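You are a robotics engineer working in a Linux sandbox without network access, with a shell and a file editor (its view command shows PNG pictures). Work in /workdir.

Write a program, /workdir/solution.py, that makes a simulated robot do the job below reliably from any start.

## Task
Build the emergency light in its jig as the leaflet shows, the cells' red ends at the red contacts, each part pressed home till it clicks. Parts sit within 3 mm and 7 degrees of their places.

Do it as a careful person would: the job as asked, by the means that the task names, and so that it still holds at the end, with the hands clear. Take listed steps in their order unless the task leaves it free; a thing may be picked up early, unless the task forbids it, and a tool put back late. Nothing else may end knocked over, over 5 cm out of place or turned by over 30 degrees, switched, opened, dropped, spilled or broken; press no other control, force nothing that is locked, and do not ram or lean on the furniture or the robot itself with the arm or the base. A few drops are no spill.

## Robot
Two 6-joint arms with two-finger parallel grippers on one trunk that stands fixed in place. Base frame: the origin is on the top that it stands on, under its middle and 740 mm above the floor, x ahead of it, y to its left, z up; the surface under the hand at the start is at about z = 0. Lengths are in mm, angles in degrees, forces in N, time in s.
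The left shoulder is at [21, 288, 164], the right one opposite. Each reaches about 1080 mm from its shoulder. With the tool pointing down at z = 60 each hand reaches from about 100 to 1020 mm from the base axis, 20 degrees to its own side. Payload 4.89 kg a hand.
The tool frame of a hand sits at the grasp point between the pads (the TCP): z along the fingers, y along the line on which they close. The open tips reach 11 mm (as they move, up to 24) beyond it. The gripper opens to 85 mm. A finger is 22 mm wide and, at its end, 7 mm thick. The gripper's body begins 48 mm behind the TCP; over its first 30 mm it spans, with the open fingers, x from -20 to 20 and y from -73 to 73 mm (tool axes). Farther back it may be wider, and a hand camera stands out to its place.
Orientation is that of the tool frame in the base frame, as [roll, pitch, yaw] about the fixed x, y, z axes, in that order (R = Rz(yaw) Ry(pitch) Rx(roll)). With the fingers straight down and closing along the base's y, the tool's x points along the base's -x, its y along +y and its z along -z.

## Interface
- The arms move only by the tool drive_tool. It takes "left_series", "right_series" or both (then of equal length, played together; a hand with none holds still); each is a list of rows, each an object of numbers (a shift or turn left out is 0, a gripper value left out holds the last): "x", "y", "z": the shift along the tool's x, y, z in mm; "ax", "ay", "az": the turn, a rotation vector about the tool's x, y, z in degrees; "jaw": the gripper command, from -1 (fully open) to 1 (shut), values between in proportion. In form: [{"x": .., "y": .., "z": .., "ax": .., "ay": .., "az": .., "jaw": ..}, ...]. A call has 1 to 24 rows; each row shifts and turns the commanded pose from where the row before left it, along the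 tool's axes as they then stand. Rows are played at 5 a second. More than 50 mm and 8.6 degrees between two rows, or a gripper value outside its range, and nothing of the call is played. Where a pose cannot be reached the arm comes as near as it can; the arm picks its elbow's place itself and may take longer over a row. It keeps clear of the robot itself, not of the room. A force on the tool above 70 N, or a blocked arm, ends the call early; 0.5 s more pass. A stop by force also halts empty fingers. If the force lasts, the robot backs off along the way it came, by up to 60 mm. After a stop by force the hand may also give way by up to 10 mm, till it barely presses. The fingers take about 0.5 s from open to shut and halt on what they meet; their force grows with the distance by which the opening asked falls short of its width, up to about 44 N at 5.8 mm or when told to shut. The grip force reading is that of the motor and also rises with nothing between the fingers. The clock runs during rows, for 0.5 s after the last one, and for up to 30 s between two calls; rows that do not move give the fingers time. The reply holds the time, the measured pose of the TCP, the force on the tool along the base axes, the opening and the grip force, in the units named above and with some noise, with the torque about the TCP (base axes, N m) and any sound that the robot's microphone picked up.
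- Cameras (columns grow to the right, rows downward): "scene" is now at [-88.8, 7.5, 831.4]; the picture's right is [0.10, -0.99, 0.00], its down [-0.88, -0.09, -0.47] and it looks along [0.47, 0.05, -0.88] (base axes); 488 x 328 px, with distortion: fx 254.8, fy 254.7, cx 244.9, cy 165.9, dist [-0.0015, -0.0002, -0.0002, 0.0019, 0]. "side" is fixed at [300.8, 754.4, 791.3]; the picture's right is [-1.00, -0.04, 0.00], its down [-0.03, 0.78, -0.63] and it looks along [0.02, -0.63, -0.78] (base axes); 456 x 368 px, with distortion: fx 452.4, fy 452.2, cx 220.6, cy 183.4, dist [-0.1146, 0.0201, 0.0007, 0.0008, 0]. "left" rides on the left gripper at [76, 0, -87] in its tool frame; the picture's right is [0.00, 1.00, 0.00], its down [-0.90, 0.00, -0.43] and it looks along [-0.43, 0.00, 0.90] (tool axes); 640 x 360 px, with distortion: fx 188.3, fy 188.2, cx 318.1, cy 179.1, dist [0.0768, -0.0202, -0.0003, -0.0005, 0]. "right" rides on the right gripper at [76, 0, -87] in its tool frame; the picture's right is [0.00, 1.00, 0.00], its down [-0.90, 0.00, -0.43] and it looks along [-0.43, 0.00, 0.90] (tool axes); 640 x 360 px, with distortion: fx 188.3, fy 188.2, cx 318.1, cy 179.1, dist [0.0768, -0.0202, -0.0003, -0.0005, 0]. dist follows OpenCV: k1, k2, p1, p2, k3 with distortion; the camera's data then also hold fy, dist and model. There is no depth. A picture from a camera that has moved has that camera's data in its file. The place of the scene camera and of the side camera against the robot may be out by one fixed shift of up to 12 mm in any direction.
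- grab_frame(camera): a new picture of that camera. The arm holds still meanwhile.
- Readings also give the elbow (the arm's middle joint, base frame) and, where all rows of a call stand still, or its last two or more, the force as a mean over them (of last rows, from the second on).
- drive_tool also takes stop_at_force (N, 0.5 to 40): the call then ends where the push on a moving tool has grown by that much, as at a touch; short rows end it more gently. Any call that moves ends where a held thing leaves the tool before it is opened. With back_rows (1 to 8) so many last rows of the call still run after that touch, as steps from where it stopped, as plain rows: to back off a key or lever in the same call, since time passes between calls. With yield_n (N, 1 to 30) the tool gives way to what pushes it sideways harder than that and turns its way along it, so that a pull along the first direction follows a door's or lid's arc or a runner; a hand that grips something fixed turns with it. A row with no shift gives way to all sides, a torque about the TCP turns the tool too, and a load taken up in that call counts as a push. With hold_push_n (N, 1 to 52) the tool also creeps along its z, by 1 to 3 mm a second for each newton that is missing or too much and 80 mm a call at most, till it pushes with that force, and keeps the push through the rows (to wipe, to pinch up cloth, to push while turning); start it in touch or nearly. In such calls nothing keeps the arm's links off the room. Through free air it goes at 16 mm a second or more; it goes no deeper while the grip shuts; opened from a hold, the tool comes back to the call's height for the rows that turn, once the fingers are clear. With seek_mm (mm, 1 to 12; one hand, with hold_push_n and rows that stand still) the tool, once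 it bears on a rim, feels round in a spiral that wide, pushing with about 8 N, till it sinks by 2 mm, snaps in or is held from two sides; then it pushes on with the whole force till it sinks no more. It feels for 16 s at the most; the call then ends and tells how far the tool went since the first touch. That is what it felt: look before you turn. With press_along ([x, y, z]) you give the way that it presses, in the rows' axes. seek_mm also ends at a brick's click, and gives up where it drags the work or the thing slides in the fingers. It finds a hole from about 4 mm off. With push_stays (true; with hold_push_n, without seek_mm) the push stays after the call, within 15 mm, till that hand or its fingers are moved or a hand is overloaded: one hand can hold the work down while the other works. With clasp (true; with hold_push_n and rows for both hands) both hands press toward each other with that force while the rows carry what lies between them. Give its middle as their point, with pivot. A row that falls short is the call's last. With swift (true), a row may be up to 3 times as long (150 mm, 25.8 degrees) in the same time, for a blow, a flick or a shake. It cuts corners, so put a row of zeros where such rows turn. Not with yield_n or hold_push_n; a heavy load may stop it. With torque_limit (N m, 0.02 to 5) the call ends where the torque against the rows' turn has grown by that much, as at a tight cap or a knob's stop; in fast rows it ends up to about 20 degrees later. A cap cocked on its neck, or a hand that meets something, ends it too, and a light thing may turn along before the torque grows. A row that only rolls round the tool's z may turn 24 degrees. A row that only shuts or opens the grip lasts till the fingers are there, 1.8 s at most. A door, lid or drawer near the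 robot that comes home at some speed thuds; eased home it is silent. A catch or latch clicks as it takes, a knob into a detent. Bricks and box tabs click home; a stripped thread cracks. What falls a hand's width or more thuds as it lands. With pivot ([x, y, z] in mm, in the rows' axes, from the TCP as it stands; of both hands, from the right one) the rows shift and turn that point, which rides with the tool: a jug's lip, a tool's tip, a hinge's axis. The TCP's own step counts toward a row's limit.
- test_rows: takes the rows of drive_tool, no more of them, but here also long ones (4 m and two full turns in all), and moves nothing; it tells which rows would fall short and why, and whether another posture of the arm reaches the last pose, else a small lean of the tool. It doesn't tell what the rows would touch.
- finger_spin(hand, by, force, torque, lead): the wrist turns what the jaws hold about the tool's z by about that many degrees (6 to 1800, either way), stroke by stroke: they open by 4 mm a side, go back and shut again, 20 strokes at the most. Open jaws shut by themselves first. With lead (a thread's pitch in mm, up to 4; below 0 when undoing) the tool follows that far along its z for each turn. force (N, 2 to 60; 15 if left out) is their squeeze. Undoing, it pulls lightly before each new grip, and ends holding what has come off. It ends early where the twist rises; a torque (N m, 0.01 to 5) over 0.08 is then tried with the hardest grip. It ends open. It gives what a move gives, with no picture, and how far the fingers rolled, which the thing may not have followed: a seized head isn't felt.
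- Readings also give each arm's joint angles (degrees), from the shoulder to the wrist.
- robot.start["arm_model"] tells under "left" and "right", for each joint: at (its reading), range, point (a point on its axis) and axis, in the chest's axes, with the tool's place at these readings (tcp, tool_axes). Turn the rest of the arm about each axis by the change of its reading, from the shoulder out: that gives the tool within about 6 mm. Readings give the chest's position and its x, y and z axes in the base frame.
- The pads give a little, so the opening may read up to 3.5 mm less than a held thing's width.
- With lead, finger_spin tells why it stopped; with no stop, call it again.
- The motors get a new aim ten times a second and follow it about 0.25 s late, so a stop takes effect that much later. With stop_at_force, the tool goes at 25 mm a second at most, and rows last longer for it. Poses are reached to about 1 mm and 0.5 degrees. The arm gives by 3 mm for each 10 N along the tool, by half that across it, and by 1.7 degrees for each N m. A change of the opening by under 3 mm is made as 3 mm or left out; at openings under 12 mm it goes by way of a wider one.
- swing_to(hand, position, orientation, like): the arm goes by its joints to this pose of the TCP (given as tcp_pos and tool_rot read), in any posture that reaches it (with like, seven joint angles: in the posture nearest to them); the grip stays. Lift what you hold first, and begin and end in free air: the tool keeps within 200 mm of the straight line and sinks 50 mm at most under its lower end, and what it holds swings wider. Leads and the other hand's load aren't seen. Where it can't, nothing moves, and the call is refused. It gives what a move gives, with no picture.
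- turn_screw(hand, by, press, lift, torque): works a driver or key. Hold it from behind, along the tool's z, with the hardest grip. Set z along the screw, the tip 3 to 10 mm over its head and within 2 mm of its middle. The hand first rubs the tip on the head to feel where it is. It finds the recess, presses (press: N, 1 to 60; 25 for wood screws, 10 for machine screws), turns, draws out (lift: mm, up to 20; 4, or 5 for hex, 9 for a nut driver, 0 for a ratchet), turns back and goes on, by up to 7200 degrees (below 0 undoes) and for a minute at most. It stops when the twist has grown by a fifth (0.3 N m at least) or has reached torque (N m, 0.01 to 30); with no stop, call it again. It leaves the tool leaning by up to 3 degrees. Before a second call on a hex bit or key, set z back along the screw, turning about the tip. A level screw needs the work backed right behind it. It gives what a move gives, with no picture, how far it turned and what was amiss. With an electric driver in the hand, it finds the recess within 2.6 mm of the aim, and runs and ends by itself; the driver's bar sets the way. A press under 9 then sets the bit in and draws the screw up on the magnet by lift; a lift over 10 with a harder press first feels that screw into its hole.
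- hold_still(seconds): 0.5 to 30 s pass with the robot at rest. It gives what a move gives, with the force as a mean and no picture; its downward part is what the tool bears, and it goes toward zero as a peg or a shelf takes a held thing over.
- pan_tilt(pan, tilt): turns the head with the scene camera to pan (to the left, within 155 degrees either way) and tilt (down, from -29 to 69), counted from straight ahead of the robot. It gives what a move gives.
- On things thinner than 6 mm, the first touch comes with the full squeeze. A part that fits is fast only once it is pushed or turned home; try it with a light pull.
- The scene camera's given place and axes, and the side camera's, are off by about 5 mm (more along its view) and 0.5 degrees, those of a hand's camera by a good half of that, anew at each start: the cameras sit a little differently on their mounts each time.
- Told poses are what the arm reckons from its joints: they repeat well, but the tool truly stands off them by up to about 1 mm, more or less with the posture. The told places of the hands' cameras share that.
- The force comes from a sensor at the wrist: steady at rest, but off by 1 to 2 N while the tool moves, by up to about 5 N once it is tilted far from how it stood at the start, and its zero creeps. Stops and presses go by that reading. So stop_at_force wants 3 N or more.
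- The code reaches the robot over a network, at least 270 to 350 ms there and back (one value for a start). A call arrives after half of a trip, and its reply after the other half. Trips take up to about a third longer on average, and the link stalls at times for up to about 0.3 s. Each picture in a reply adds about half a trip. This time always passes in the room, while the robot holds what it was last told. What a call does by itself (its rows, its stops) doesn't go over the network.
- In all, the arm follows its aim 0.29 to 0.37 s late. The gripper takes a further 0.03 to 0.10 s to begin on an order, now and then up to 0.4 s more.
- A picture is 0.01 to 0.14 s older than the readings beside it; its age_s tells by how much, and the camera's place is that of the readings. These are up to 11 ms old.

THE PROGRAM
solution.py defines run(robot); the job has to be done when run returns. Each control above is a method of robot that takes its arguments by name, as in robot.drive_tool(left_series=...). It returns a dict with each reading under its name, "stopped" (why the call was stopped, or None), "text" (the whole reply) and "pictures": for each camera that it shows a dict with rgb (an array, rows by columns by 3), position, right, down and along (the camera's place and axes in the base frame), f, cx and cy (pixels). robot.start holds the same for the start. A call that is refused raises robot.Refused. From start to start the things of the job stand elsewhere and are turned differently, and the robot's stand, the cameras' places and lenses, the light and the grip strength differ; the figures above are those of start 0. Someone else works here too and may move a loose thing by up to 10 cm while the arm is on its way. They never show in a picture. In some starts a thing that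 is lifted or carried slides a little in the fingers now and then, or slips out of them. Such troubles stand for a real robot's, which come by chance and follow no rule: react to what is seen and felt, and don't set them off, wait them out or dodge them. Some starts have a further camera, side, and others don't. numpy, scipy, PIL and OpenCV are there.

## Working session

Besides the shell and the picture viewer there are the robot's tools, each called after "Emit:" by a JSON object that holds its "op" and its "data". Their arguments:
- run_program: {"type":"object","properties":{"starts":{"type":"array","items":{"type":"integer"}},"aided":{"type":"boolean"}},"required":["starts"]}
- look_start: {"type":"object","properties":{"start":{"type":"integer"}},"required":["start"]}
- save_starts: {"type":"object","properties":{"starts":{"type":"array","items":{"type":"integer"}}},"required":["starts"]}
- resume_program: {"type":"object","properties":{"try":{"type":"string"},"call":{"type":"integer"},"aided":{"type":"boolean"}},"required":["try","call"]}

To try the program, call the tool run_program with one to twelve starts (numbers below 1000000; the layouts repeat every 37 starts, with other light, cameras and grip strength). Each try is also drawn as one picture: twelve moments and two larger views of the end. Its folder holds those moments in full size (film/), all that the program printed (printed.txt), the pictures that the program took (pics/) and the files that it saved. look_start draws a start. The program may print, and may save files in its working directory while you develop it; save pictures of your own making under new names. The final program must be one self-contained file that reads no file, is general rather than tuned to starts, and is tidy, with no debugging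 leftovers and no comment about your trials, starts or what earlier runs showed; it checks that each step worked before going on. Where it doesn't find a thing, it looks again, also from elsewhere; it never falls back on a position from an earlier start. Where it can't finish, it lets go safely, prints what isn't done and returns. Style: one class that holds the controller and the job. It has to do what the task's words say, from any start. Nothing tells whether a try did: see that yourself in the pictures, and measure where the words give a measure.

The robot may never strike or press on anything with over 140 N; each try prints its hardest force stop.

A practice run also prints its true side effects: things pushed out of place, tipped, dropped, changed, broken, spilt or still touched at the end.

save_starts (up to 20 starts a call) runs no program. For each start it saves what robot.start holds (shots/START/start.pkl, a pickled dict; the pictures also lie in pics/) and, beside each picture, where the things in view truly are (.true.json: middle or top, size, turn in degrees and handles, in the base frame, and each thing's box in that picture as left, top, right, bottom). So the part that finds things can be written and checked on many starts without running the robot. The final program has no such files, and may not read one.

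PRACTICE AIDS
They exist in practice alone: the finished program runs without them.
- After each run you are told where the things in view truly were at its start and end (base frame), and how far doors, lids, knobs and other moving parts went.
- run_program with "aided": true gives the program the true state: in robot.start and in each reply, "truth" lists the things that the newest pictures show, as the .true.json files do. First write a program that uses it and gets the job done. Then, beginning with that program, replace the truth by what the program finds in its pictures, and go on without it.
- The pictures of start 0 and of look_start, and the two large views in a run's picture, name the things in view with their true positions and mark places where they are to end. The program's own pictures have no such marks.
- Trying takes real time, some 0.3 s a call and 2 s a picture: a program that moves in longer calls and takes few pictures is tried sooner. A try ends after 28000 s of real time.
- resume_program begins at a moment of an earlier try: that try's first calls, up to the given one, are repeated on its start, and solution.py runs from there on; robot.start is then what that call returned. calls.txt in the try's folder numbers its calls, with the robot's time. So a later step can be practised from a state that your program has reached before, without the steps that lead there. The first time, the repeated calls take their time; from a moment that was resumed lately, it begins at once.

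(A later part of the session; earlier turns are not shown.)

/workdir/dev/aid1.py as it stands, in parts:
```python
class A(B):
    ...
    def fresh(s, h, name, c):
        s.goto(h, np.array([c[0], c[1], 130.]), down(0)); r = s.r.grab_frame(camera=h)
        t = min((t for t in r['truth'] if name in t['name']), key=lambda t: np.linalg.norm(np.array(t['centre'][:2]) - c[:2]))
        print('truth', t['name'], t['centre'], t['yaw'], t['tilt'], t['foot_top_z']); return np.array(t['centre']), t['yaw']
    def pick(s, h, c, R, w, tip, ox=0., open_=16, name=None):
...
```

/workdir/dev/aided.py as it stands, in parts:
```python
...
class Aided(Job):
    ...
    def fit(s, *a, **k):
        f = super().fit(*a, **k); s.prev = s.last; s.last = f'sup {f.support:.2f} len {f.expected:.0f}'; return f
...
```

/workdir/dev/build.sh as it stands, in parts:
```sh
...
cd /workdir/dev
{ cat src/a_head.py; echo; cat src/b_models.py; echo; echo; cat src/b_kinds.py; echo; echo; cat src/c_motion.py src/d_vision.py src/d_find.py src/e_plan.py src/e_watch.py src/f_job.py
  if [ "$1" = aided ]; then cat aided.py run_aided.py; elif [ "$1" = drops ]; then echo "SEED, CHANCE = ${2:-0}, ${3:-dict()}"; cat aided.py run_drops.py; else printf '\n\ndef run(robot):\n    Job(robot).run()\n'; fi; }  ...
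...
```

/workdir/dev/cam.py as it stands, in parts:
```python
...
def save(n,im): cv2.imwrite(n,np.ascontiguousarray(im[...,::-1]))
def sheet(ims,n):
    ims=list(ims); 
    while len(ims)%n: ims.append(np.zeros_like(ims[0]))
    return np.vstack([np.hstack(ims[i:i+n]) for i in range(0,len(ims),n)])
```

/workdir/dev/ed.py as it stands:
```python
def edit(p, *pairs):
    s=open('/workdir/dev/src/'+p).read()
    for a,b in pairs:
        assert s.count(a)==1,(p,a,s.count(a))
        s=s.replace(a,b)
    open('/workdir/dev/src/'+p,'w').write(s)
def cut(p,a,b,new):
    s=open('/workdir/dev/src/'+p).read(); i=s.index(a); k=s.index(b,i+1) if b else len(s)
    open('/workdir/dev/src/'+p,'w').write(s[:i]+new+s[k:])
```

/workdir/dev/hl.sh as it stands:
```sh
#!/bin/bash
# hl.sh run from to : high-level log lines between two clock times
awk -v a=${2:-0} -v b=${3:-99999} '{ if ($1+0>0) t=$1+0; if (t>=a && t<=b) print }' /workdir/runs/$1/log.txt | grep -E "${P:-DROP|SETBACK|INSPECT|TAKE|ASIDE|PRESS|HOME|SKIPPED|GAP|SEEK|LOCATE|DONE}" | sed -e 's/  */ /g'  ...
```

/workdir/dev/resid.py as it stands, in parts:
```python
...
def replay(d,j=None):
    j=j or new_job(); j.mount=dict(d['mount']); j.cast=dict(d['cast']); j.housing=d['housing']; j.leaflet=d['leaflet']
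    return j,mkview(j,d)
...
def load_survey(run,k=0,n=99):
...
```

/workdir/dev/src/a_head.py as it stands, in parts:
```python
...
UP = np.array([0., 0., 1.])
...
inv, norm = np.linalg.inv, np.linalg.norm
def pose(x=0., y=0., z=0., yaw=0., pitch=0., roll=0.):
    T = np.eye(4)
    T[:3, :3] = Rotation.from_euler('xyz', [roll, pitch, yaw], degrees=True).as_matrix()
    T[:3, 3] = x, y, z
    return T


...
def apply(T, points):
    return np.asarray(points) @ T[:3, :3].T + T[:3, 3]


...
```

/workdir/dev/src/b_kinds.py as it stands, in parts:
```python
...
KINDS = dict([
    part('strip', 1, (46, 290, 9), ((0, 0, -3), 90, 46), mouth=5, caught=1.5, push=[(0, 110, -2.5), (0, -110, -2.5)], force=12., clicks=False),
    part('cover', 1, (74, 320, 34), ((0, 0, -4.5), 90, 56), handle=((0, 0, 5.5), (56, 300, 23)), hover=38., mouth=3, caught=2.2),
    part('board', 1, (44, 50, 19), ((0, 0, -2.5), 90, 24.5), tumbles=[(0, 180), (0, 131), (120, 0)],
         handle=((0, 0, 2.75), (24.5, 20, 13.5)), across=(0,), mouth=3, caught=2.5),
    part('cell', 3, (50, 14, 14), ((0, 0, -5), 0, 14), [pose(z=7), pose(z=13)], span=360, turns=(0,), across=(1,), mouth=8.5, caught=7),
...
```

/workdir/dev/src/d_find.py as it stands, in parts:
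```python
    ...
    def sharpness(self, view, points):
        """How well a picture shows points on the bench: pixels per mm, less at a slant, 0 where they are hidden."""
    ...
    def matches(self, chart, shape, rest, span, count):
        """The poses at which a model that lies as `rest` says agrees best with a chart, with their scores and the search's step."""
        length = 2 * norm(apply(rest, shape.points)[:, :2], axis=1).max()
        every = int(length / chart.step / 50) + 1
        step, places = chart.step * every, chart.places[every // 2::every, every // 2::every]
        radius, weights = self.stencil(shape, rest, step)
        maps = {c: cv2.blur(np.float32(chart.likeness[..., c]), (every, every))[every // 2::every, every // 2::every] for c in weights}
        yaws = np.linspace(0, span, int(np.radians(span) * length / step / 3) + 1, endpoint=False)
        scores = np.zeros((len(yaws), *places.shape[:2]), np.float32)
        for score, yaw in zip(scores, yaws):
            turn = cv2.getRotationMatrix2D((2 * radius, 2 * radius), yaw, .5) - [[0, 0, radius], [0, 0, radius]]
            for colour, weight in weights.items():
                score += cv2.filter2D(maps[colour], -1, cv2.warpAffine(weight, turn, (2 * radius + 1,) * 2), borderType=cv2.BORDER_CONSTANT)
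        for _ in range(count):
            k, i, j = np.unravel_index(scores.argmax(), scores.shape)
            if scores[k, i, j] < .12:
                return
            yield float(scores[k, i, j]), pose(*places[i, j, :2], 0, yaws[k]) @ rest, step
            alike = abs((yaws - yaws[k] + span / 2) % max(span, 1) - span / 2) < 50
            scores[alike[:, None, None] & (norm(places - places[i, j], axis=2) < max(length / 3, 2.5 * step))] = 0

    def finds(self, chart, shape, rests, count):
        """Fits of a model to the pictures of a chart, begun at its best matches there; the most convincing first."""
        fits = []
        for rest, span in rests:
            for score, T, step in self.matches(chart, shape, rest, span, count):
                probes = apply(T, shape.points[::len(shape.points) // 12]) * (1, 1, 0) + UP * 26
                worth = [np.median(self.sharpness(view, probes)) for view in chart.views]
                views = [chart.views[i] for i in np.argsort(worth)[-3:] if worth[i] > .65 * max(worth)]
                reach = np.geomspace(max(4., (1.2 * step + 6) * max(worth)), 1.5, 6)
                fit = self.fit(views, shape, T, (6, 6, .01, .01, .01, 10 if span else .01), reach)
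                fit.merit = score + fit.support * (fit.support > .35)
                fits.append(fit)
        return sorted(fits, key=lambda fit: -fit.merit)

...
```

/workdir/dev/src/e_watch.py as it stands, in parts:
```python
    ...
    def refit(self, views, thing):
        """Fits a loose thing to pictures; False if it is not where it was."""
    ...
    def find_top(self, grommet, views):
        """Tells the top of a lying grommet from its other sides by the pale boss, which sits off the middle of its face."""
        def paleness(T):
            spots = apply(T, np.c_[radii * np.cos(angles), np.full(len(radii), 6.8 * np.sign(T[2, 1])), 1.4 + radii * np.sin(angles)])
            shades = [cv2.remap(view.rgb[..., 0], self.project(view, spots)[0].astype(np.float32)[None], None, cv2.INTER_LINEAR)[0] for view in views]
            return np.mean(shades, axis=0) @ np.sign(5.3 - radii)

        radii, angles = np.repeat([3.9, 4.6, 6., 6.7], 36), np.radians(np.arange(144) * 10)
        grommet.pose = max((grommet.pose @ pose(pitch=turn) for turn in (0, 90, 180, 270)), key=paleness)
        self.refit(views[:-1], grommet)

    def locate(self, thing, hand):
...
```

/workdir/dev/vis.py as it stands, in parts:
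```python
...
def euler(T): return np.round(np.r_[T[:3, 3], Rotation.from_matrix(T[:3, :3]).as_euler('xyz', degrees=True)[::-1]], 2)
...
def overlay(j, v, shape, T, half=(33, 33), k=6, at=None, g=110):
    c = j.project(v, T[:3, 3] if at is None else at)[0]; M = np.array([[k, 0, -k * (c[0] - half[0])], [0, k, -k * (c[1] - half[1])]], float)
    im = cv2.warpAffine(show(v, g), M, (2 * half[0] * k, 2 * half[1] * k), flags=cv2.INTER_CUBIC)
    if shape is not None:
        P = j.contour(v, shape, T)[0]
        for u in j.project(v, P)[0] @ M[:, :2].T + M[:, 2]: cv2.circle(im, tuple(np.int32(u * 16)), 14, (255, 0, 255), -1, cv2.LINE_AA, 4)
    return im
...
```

View /workdir/pics/a.png

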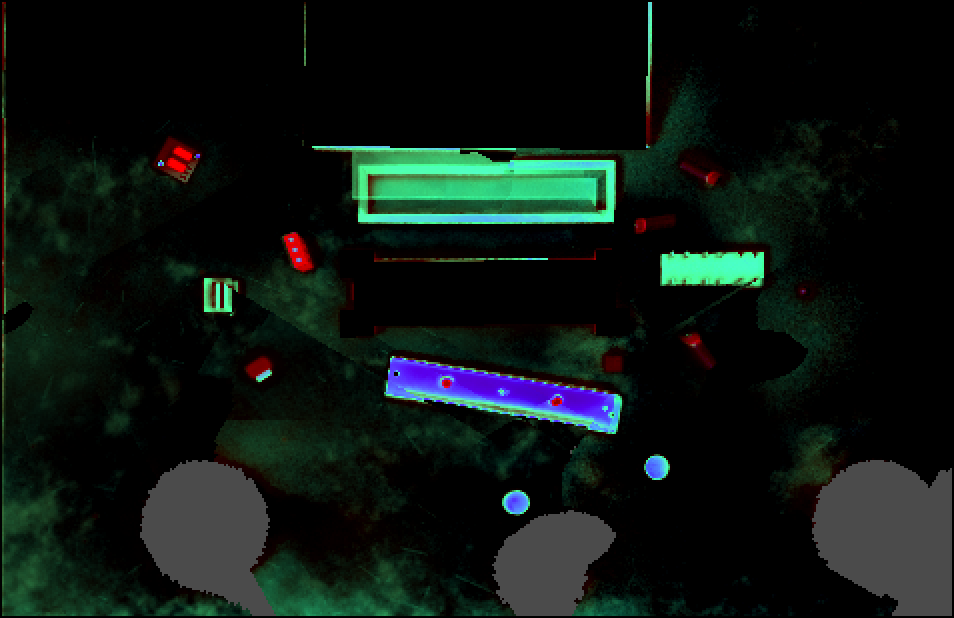

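```bash
cd /workdir/dev; python3 - <<'E'
exec(open('ed.py').read())
edit('e_watch.py',
 ("""        grommet.pose = max((grommet.pose @ pose(pitch=turn) for turn in (0, 90, 180, 270)), key=paleness)
        self.refit(views[:-1], grommet)
""","""        fits = [self.fit(views, KINDS['grommet'].shape, grommet.pose @ pose(pitch=turn), (3, 3, .01, .01, .01, 4)) for turn in (0, 90, 180, 270)]
        grommet.pose = max(fits, key=lambda fit: paleness(fit.pose) + 20 * fit.support).pose
"""))
E
cat > /tmp/y.py <<'E'
exec(open('resid.py').read())
j,views,truth=load_survey('025_start9',1,10); k=KINDS['strip']; P=[P for n,P in truth if n=='strip'][0]
T=pose(224,50,4.5,171); probes = apply(T, k.shape.points[::len(k.shape.points) // 12]) * (1, 1, 0) + UP * 26
worth = [np.median(j.sharpness(view, probes)) for view in views]; print(np.round(worth,2))
vs=[views[i] for i in np.argsort(worth)[-3:] if worth[i] > .65 * max(worth)]
ims=[]
for v in vs:
    print(v.pose[:3,3],[ (round(f.support,2),euler(f.pose)[[0,1,3]]) for f in (j.fit([v],k.shape,P,(1,1,.01,.01,.01,1),(3,2,1.5)),j.fit([v],k.shape,T,(6,6,.01,.01,.01,10),np.geomspace(15*max(worth),1.5,6)))])
    ims.append(overlay(j,v,k.shape,P,(190,75),3))
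cam.save('/workdir/pics/a.png',cam.sheet(ims,1))
E
export OMP_NUM_THREADS=1; python3 - < /tmp/y.py
```

```text
[0.38 0.37 0.33 0.74 0.33 0.   0.54 0.   0.   0.  ]
[ 95.77 160.71 311.83] [(np.float64(0.94), array([222.79,  48.17,  -9.87])), (np.float64(0.95), array([222.86,  48.7 , 170.12]))]
[326.68 -64.96 186.18] [(np.float64(0.77), array([220.68,  46.82,  -9.8 ])), (np.float64(0.08), array([217.6 ,  50.32, 169.37]))]
```

View /workdir/pics/a.png

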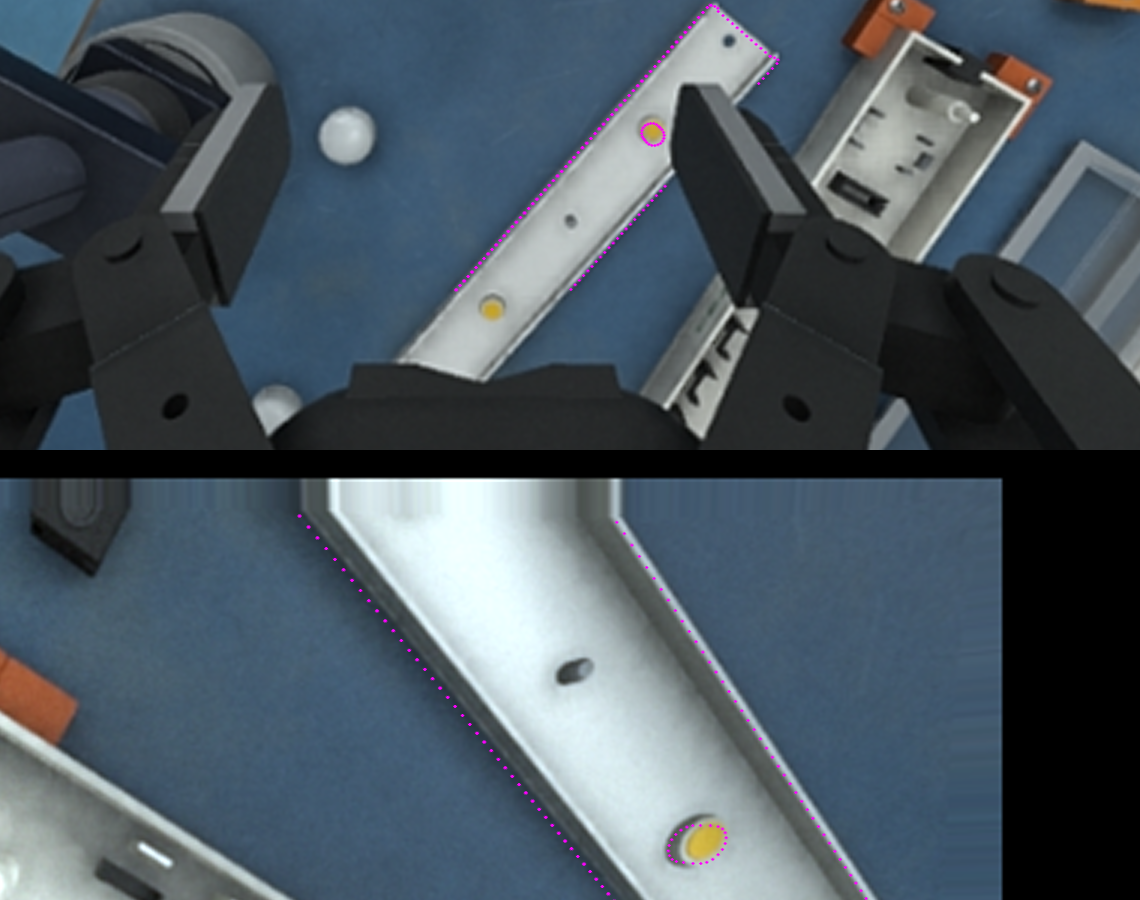

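```bash
cd /workdir/dev; python3 - <<'E'
exec(open('ed.py').read())
edit('d_find.py',
 ("""                fit = self.fit(views, shape, T, (6, 6, .01, .01, .01, 10 if span else .01), reach)
""","""                spread = (6, 6, .01, .01, .01, 10 if span else .01)
                tries = [self.fit([view], shape, T, spread, reach).pose for view in views]
                fit = max((self.fit(views, shape, P, spread, (3, 2, 1.5)) for P in tries), key=lambda fit: fit.support)
"""),
 ("for i in np.argsort(worth)[-3:] if worth[i] > .65 * max(worth)]","for i in np.argsort(worth)[-3:] if worth[i] >= .65 * max(worth)]"),
 ("""        length = 2 * norm(apply(rest, shape.points)[:, :2], axis=1).max()
""","""        length, extent = 2 * norm(apply(rest, shape.points)[:, :2], axis=1).max(), np.ptp(apply(rest, shape.points)[:, :2], axis=0)
"""),
 ("""            scores[alike[:, None, None] & (norm(places - places[i, j], axis=2) < max(length / 3, 2.5 * step))] = 0
""","""            near = (abs((places - places[i, j]) @ pose(yaw=yaws[k])[:3, :2]) < np.maximum(.6 * extent, 2.5 * step)).all(2)
            scores[alike[:, None, None] & near] = 0
"""))
E
grep -A14 -B12 -m1 "arm was blocked" ../runs/025_start9/log.txt | cut -c1-420; tail -3 ../runs/025_start9/log.txt | cut -c1-200
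```

```text
3308.1     l 1 [236.5, 87.7, 28.6] [-179.3, 39.8, -175.7] F [0.3, 2.6, 0.3] w 29.5
3310.2     l 4 [236.2, 87.8, 56.9] [-179.3, 39.8, -175.7] F [0.4, 2.1, -0.3] w 29.5
3310.2 TAKE dome ('left', 0, -38, 1) False 26 True
3310.2 ASIDE dome
3324.2     l 50 [210.2, 89.5, 49.9] [179.8, -61.1, 0.1] F [0.9, 2.8, 0.7] w 29.5
3324.2 look 403 sight_load
3324.2 LOAD dome before [-2.9  0.5 -0. ] 0.0 tilt 79 after [-0.6  0.3  3.5] 0.0 tilt 79 sup 0.83 len 547 sup 0.56 len 82
3326.1     l 2 [208.2, 89.6, 49.9] [179.9, -61.1, 0.0] F [0.8, 2.7, 0.6] w 29.5
3329.0     l 11 [207.4, 90.5, 20.7] [179.9, -61.2, 0.0] F [0.7, 2.0, 1.7] w 29.5 stopped in row 10 (left hand): the force on the tool changed by as much as was asked; the commanded pose now lies on the row's line, as far along as the tool got
3329.0 GAP 3.6
3330.4     l 1 [207.3, 90.6, 20.7] [179.9, -61.1, 0.0] F [0.7, 2.4, 0.4] w 38.4
3332.4     l 5 [177.7, 91.0, 45.5] [179.9, -61.2, 0.0] F [0.8, 2.1, 0.4] w 38.4
3335.2     l 36 [177.8, 90.9, 60.7] [-180.0, -61.2, 0.0] F [0.8, 2.4, 0.7] w 85.3 stops so far: 1 stopped in row 3 (left hand): the arm was blocked (arm near the robot's body); the commanded pose is now the measured one
       SETBACK the left hand was stopped on its way
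3335.2 INSPECT dome [ -3.4   1.3 -29.3] 0.0 tilt 79 sup 0.56 len 82 FALLEN lean 67 [230.  90.  17.]
3335.2 STEP
3336.1     l 4 [177.7, 90.5, 60.0] [-179.9, -61.2, -0.2] F [0.4, 2.3, 0.9] w 85.3 left hand out of reach, approached as far as the arm can: row 1 (row 1: the arm would meet the robot's body; short by 6.0 mm and 0.0 degrees) stops so far: 2 stopped in row 1 (left hand): the arm was blocked (arm near the robot's body); the commanded pose is now the measured one
3337.7     l 28 [177.7, 90.5, 60.0] [-179.9, -61.2, -0.1] F [0.5, 2.2, 0.3] w 85.3 stops so far: 3 stopped in row 1 (left hand): the arm was blocked (arm near the robot's body); the commanded pose is now the measured one
       SETBACK the left hand was stopped on its way
3337.7 STEP
3338.6     l 4 [177.7, 90.5, 59.9] [-179.9, -61.2, -0.2] F [0.6, 2.3, 0.7] w 85.3 stops so far: 4 stopped in row 1 (left hand): the arm was blocked (arm near the robot's body); the commanded pose is now the measured one
3340.2     l 28 [177.7, 90.5, 60.0] [-179.9, -61.2, -0.2] F [0.2, 2.4, 0.7] w 85.3 stops so far: 5 stopped in row 1 (left hand): the arm was blocked (arm near the robot's body); the commanded pose is now the measured one
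       SETBACK the left hand was stopped on its way
       SETBACK the dome could not be fitted
3340.2 SKIPPED dome
3340.2 STEP
3341.1     l 4 [177.7, 90.5, 59.9] [-179.9, -61.2, -0.2] F [0.5, 2.3, 0.6] w 85.3 stops so far: 6 stopped in row 1 (left hand): the arm was blocked (arm near the robot's body); the commanded pose is now the measured one
3517.6 STEP
3521.7     l 13 [419.8, 400.3, 429.5] [-179.9, 0.3, -180.0] F [0.7, 1.7, -0.5] w 62.0 stops so far: 10
3521.7 cpu 428.920902912
```

```bash
cd /workdir/dev; export P="DROP|SETBACK|INSPECT|TAKE|PRESS|HOME|SKIPPED|SEEK|GAP"; for s in 9 11 13; do echo == $s; ./hl.sh 025_start$s | awk '/DROP.*dome/{f=1} /DROP.*cover/{f=0} f' | head -34 | cut -c1-110; done
```

```text
== 9
2034.2 DROP way dome 19
 SETBACK the left hand was stopped on its way
2138.0 INSPECT dome [ 0.5 -1.4 7.8] 0.0 tilt 180 sup 0.82 len 428 FALLEN lean 18 [188. -4. 15.]
2158.1 TAKE dome ('left', 15, 0, 1) False 4 True
2168.2 GAP 9.2
2176.7 GAP 9.1
2191.6 GAP 9.3
2200.8 GAP 9.0
2231.1 INSPECT dome [-1. 0.2 1. ] 0.0 tilt 180 sup 0.82 len 435 FALLEN lean 173 [168. 30. 8.]
2247.8 TAKE dome ('left', 2, 55, 1) False 31 True
2260.2 GAP 2.2
2289.5 INSPECT dome [-0.1 -1.2 8.1] 0.0 tilt 180 sup 0.87 len 385 FALLEN lean 17 [156. 1. 15.]
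2310.3 TAKE dome ('right', 4, 20, 0) False 14 True
2321.1 GAP 10.8
2330.1 GAP 10.6
2338.7 GAP 10.5
2347.3 GAP 10.8
2356.3 GAP 10.4
2365.3 GAP 10.3
2374.3 GAP 10.4
2384.3 GAP 10.6
2393.6 GAP 10.1
2402.7 GAP 10.1
2411.4 GAP 9.6
2420.1 GAP 9.7
2430.1 GAP 9.9
2440.1 GAP 9.6
2449.3 GAP 9.1
2458.7 GAP 9.3
2468.0 GAP 9.3
2478.3 GAP 9.3
2487.5 GAP 9.2
2496.2 GAP 9.0
2528.4 INSPECT dome [-0.1 -0.1 8. ] 0.0 tilt 180 sup 0.82 len 431 FALLEN lean 17 [260. 31. 15.]
== 11
1106.3 DROP hover dome
 SETBACK the dome has slipped out of the fingers
1240.5 INSPECT dome [ 79.8 -0.2 -24.8] 0.0 tilt 0 sup 0.12 len 400 FALLEN lean 80 [430. 90. 17.]
 SETBACK no hand can take the dome
1401.4 INSPECT dome [ 80.7 -16.6 -27.4] 0.0 tilt 0 sup 0.13 len 399 FALLEN lean 79 [431. 73. 15.]
 SETBACK no hand can take the dome
1567.3 INSPECT dome [ 80.5 7.9 -27.8] 0.0 tilt 0 sup 0.10 len 419 FALLEN lean 79 [431. 98. 14.]
 SETBACK no hand can take the dome
 SETBACK the dome could not be fitted
1567.3 SKIPPED dome
1684.9 INSPECT dome [ 78.6 25.5 -22.9] 0.0 tilt 0 sup 0.12 len 379 FALLEN lean 77 [429. 116. 19.]
 SETBACK no hand can take the dome
1840.9 INSPECT dome [ 80. -9.1 -25.4] 0.0 tilt 0 sup 0.12 len 391 FALLEN lean 80 [430. 81. 17.]
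 SETBACK no hand can take the dome
 SETBACK the dome is not where it was
2002.8 INSPECT dome [ 71.7 22.2 -16.2] 0.0 tilt 0 sup 0.13 len 409 flat [422. 112. 26.]
2138.8 INSPECT dome [ 79.6 1.2 -24.2] 0.0 tilt 0 sup 0.12 len 390 FALLEN lean 80 [430. 91. 18.]
 SETBACK no hand can take the dome
 SETBACK the dome could not be fitted
2138.8 SKIPPED dome
2311.3 INSPECT cover [-0.1 -0.2 0. ] 0.5 tilt 0 sup 0.74 len 2057 flat [463. 65. 17.]
2327.7 TAKE cover ('left', 180, 0) True 15 True
== 13
1489.2 DROP way dome 5
 SETBACK the left hand was stopped on its way
1591.4 INSPECT dome [0.3 0.1 9.3] 0.0 tilt 180 sup 0.76 len 449 FALLEN lean 20 [269. 25. 16.]
1606.8 TAKE dome ('left', 2, 0, 1) False 8 True
1614.5 GAP 10.4
1623.4 GAP 10.2
1633.7 GAP 10.1
1644.9 GAP 9.8
1654.5 GAP 9.6
1665.0 GAP 9.3
1679.4 GAP 9.3
1696.0 GAP 9.4
1705.6 GAP 9.1
1716.1 GAP 9.1
1730.9 GAP 8.6
1766.8 INSPECT dome [ 0.6 -0.6 8. ] 0.0 tilt 180 sup 0.79 len 440 FALLEN lean 14 [198. -2. 15.]
1788.6 TAKE dome ('left', 16, 0, 1) False 5 True
1796.2 GAP 8.7
1831.0 INSPECT dome unknown sup 0.78 len 446 FALLEN lean 165 [203. -2. 10.]
1852.7 TAKE dome ('left', 16, -38, 1) False 28 True
1863.3 GAP -0.4
1898.9 INSPECT dome unknown sup 0.78 len 406 FALLEN lean 172 [236. 24. 9.]
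1919.3 TAKE dome ('left', 16, -38, 1) False 26 True
1930.2 GAP -2.1
1960.0 INSPECT dome unknown sup 0.81 len 410 FALLEN lean 161 [226. 51. 10.]
1980.6 TAKE dome ('right', 15, 55, 2) False 33 True
1993.5 GAP -2.2
2016.4 INSPECT dome [0.4 0.4 9.2] 0.0 tilt 180 sup 0.91 len 420 FALLEN lean 19 [247. 89. 16.]
2031.8 TAKE dome ('left', 2, 0, 1) False 12 True
2040.7 GAP 10.0
2050.2 GAP 9.7
2059.8 GAP 9.5
2070.3 GAP 9.6
2080.8 GAP 9.5
```

```bash
cd /workdir/dev; cat > /tmp/x.py <<'E'
exec(open('resid.py').read())
ims=[]; k=KINDS['dome']
for run,cond in (('025_start9',lambda t:t['tilt']>170),('025_start13',lambda t:t['tilt']>170),('025_start9',lambda t:60<t['tilt']<120),('025_start9',lambda t:t['tilt']<5)):
    n=0
    for f in sorted(glob.glob(f'/workdir/runs/{run}/v*_dome.pkl')):
        if not ('inspect' in f or 'locate' in f or 'sight' in f and 0): continue
        d=rec(f); c=[t for t in d['truth'] if 'dome' in t['name'] and cond(t) and norm(np.array(t['centre'][:2])-d['thing'][1][:2,3])<15]
        if not c: continue
        j,v=replay(d); t=c[0]; print(f[-30:],t['centre'],t['tilt'],t['foot_top_z'],np.round(v.pose[:3,3]-t['centre']))
        ims.append(overlay(j,v,None,pose(*t['centre']),(30,30),4)); n+=1
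        if n==5: break
    while len(ims)%5: ims.append(ims[0]*0)
cam.save('/workdir/pics/a.png',cam.sheet(ims,5))
E
export OMP_NUM_THREADS=1; python3 - < /tmp/x.py
```

```text
5_start9/v256_inspect_dome.pkl [187.0, -3.0, 7.0] 180 [0.0, 14.0] [-15. -26. 163.]
5_start9/v257_inspect_dome.pkl [187.0, -3.0, 7.0] 180 [0.0, 14.0] [-43.  64. 162.]
5_start9/v258_inspect_dome.pkl [187.0, -3.0, 7.0] 180 [0.0, 14.0] [ 40. -27. 162.]
5_start9/v259_inspect_dome.pkl [187.0, -3.0, 7.0] 180 [0.0, 14.0] [-43. -75. 162.]
25_start9/v260_locate_dome.pkl [187.0, -3.0, 7.0] 180 [0.0, 14.0] [-41.  64. 157.]
_start13/v185_inspect_dome.pkl [269.0, 25.0, 7.0] 180 [0.0, 14.0] [-20.  14. 155.]
_start13/v186_inspect_dome.pkl [269.0, 25.0, 7.0] 180 [0.0, 14.0] [ 34.  14. 158.]
_start13/v187_inspect_dome.pkl [269.0, 25.0, 7.0] 180 [0.0, 14.0] [-48. -57. 154.]
_start13/v188_inspect_dome.pkl [269.0, 25.0, 7.0] 180 [0.0, 14.0] [-48.  60. 159.]
5_start13/v189_locate_dome.pkl [269.0, 25.0, 7.0] 180 [0.0, 14.0] [-67. -36. 155.]
5_start9/v245_inspect_dome.pkl [87.0, 27.0, 7.0] 0 [0.0, 14.0] [ 15.  -1. 162.]
25_start9/v246_locate_dome.pkl [87.0, 27.0, 7.0] 0 [0.0, 14.0] [144.   2.  78.]
5_start9/v332_inspect_dome.pkl [131.0, -145.0, 7.0] 0 [0.0, 14.0] [  9.  15. 163.]
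5_start9/v333_inspect_dome.pkl [131.0, -145.0, 7.0] 0 [0.0, 14.0] [-13.  56. 164.]
5_start9/v334_inspect_dome.pkl [131.0, -145.0, 7.0] 0 [0.0, 14.0] [ 70.   8. 163.]
```

View /workdir/pics/a.png

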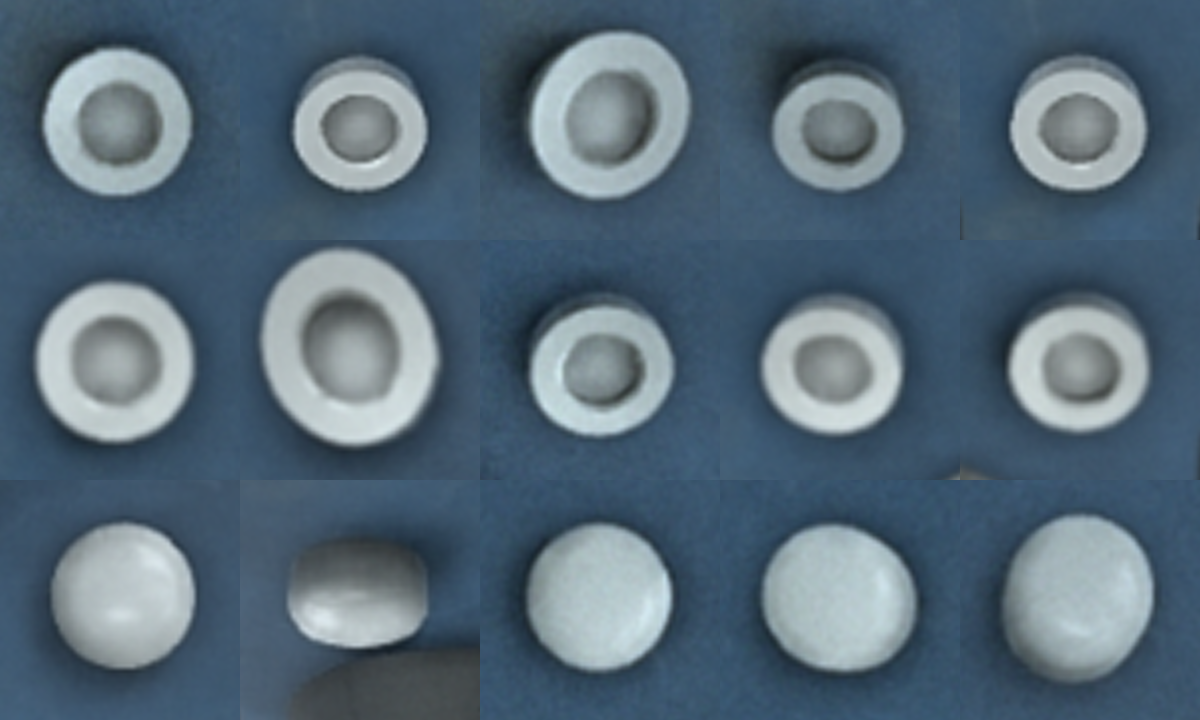

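```bash
cd /workdir/dev; export P="DROP|SETBACK|INSPECT|TAKE|LOAD"; ./hl.sh 025_start9 2220 2300 | cut -c1-120; ./hl.sh 025_start9 2600 3340 | grep -v LOAD | head -20| cut -c1-120; echo; ./hl.sh 025_start13 1800 2020 | cut -c1-120; echo; for s in 9 10 11 12 13 14; do P="DROP|INSPECT" ./hl.sh 025_start$s | grep -A1 DROP | grep -v "^--" | paste - - | sed -e 's/INSPECT [a-z]*//' -e 's/len [0-9]*//' | cut -c1-120 | sed "s/^/$s /"; done
```

```text
2231.1 INSPECT dome [-1. 0.2 1. ] 0.0 tilt 180 sup 0.82 len 435 FALLEN lean 173 [168. 30. 8.]
2247.8 TAKE dome ('left', 2, 55, 1) False 31 True
2255.5 LOAD dome before [ 0.2 0.3 -0.6] 0.0 tilt 78 after [-0.1 -0.1 0.2] 0.0 tilt 78 sup 0.81 len 540 sup 0.41 len 86
2289.5 INSPECT dome [-0.1 -1.2 8.1] 0.0 tilt 180 sup 0.87 len 385 FALLEN lean 17 [156. 1. 15.]
2603.4 TAKE dome ('left', 18, -38, 1) False 25 True
2631.5 INSPECT dome [ 0.2 -0.3 6.2] 0.0 tilt 180 sup 0.87 len 398 FALLEN lean 6 [185. 33. 13.]
2645.7 TAKE dome ('left', 17, 0, 1) False 6 True
 SETBACK the dome does not come to lie as needed
2786.2 INSPECT dome [ 0. -0.6 0. ] 0.0 tilt 0 sup 0.90 len 417 flat [ 131. -146. 7.]
2811.2 TAKE dome ('left', 14, -20, 0) False 27 True
2839.7 INSPECT dome [-0. -0.1 0. ] 0.0 tilt 0 sup 0.87 len 419 flat [ 171. -120. 7.]
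2859.8 TAKE dome ('left', 0, 0) True 12 True
2888.2 INSPECT dome [-0.8 -0. 2.6] 0.0 tilt 180 sup 0.91 len 449 FALLEN lean 170 [230. 59. 10.]
2903.1 TAKE dome ('left', 17, -38, 1) False 29 True
2931.6 INSPECT dome unknown sup 0.85 len 394 FALLEN lean 4 [212. 32. 13.]
2945.6 TAKE dome ('left', 18, 0, 0) False 6 True
2967.2 INSPECT dome unknown sup 0.89 len 448 FALLEN lean 166 [228. 55. 9.]
2982.6 TAKE dome ('left', 17, -38, 1) False 25 True
3010.8 INSPECT dome [-0.7 -0.9 8.8] 0.0 tilt 180 sup 0.85 len 392 FALLEN lean 20 [213. 31. 16.]
3030.3 TAKE dome ('right', 4, 0, 1) False 6 True
3123.1 INSPECT dome [-0.7 -0. 2.2] 0.0 tilt 180 sup 0.92 len 449 FALLEN lean 168 [168. 61. 9.]
3137.6 TAKE dome ('left', 17, -20, 1) False 20 True
3165.4 INSPECT dome [0.1 0.2 0.3] 0.0 tilt 180 sup 0.85 len 410 FALLEN lean 174 [180. 40. 7.]
3186.4 TAKE dome ('right', 16, 55, 1) False 27 True

1831.0 INSPECT dome unknown sup 0.78 len 446 FALLEN lean 165 [203. -2. 10.]
1852.7 TAKE dome ('left', 16, -38, 1) False 28 True
1858.1 LOAD dome before [-0.2 -3.2 -0.1] 0.0 tilt 80 after [-0.6 -0.9 3.5] 0.0 tilt 80 sup 0.74 len 538 sup 0.49 len 84
1898.9 INSPECT dome unknown sup 0.78 len 406 FALLEN lean 172 [236. 24. 9.]
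1919.3 TAKE dome ('left', 16, -38, 1) False 26 True
1924.8 LOAD dome before [ 0.4 -1.2 -0.1] 0.0 tilt 82 after [0.5 0.3 2.3] 0.0 tilt 82 sup 0.78 len 504 sup 0.52 len 84
1960.0 INSPECT dome unknown sup 0.81 len 410 FALLEN lean 161 [226. 51. 10.]
1980.6 TAKE dome ('right', 15, 55, 2) False 33 True
1988.3 LOAD dome before [-1.1 -2.2 0.6] 0.0 tilt 77 after [-0.8 -1.3 1.8] 0.0 tilt 77 sup 0.82 len 516 sup 0.47 len 90
2016.4 INSPECT dome [0.4 0.4 9.2] 0.0 tilt 180 sup 0.91 len 420 FALLEN lean 19 [247. 89. 16.]

9 1120.4 DROP way board 18	1276.2  [-0.9 -0.2 0.1] 0.8 tilt 180 sup 0.09  FALLEN lean 179 [423. 112. 9.]
9 1422.0 DROP way terminal 1	1510.7  [-0.5 0.3 0. ] 0.4 tilt 0 sup 0.80  flat [395. 300. 9.]
9 1590.1 DROP way cell 1	1674.0  [-0.3 -0.1 0. ] -0.2 tilt 4 sup 0.44  flat [ 277. -201. 7.]
9 1838.0 DROP way cap 10	1928.2  [-0.3 -0. 1.6] 0.0 tilt 90 sup 0.75  FALLEN lean 85 [ 467. -190. 8.]
9 2034.2 DROP way dome 19	2138.0  [ 0.5 -1.4 7.8] 0.0 tilt 180 sup 0.82  FALLEN lean 18 [188. -4. 15.]
10  280.6 DROP way board 12	 377.1  [0.3 0.2 1. ] 0.2 tilt 2 sup 0.27  FALLEN lean 2 [350. 125. 23.]
10  466.9 DROP way fuse 14	 553.2  unknown sup 0.35  FALLEN lean 90 [286. 567. 5.]
10  727.3 DROP way terminal 1	 824.8  [-0.5 -0.5 0. ] 0.3 tilt 0 sup 0.69  flat [170. 180. 9.]
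10  873.1 DROP way cell 6	 955.4  [-0.2 -0.4 0. ] -0.0 tilt 59 sup 0.47  flat [ 391. -119. 7.]
10 1248.2 DROP way cap 2	1329.5  [-1. -0.2 -0.5] 0.0 tilt 0 sup 0.84  flat [ 283. -153. 7.]
10 1455.3 DROP way dome 7	1556.5  [-0. -0.5 0. ] 0.0 tilt 0 sup 0.86  flat [252. -10. 7.]
10 1624.2 DROP way cover 5	1767.5  [ 0. -0.3 0.9] -0.5 tilt 22 sup 0.29  FALLEN lean 22 [427. 146. 29.]
11  108.2 DROP way grommet 13	 211.8  [ 1. -1.8 1.4] 179.9 tilt 90 sup 0.29  FALLEN lean 4 [367. 206. 11.]
11  438.1 DROP way board 0	 544.1  [-0.7 0.7 0.5] -0.2 tilt 0 sup 0.80  flat [150. 189. 10.]
11  822.2 DROP way cell 3	 916.7  [0.2 0.5 0. ] -0.3 tilt 53 sup 0.43  flat [ 477. -205. 7.]
11 1106.3 DROP hover dome	1240.5  [ 79.8 -0.2 -24.8] 0.0 tilt 0 sup 0.12  FALLEN lean 80 [430. 90. 17.]
11 2327.7 DROP way cover 8	2492.3  [ 32. -91.3 1.4] -0.5 tilt 22 sup 0.19  FALLEN lean 22 [462. 57. 29.]
12  113.2 DROP way grommet 4	 200.1  [ 0.8 -0.4 0. ] -18.0 tilt 90 sup 0.74  flat [296. 118. 6.]
12  558.7 DROP hover board	 685.6  [ 0.4 -0.5 -0.3] -0.3 tilt 0 sup 0.20  FALLEN lean 0 [350. -58. 18.]
12  730.7 DROP way fuse 15	 860.9  [0.2 0.2 0. ] -179.5 tilt 90 sup 0.80  flat [438. 145. 6.]
12 1506.2 DROP way terminal 2	1642.8  [0.6 0.3 0. ] -0.5 tilt 0 sup 0.78  flat [272. 193. 9.]
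12 2213.4 DROP way cover 5	2337.6  [-1.6 -0.2 -6.4] -1.5 tilt 22 sup 0.24  FALLEN lean 12 [414. -43. 22.]
13  146.2 DROP way grommet 18	 263.1  [ 2.8 -1. -4. ] 179.4 tilt 90 sup 0.48  flat [212. 24. 6.]
13  664.6 DROP hover board	 757.7  [-0.8 0.1 -0.2] 0.0 tilt 0 sup 0.19  FALLEN lean 0 [350. 92. 18.]
13  821.5 DROP way fuse 24	 911.6  [-0.7 0.1 0. ] -0.6 tilt 90 sup 0.88  flat [419. 433. 6.]
13 1040.1 DROP way cell 9	1146.5  [-0.3 -0.2 0.2] -0.4 tilt 15 sup 0.33  FALLEN lean 4 [350. 4. 20.]
13 1303.1 DROP way cap 12	1387.5  [-0.5 0.6 1. ] 0.0 tilt 90 sup 0.71  FALLEN lean 89 [153. 161. 7.]
13 1489.2 DROP way dome 5	1591.4  [0.3 0.1 9.3] 0.0 tilt 180 sup 0.76  FALLEN lean 20 [269. 25. 16.]
14  197.4 DROP way grommet 22	 337.5  [-0.8 -0.3 3.3] 179.5 tilt 56 sup 0.52  FALLEN lean 16 [ 366. -100. 17.]
14  949.5 DROP way cell 16	1050.2  [-0.7 0.2 0.1] 10.2 tilt 33 sup 0.15  FALLEN lean 34 [361. -62. 21.]
14 2251.5 DROP way strip 4	2358.5  [ 0.1 0.2 -0.4] 0.3 tilt 16 sup 0.84  FALLEN lean 17 [278. 66. 11.]
14 3444.4 DROP way dome 16	3568.3  [ 0.2 -0.1 0.5] 0.0 tilt 180 sup 0.83  FALLEN lean 179 [201. 14. 7.]
14 5347.0 DROP way cover 1	5540.7  [0.3 0.5 0. ] -0.5 tilt 0 sup 0.68  flat [474. 20. 17.]
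```

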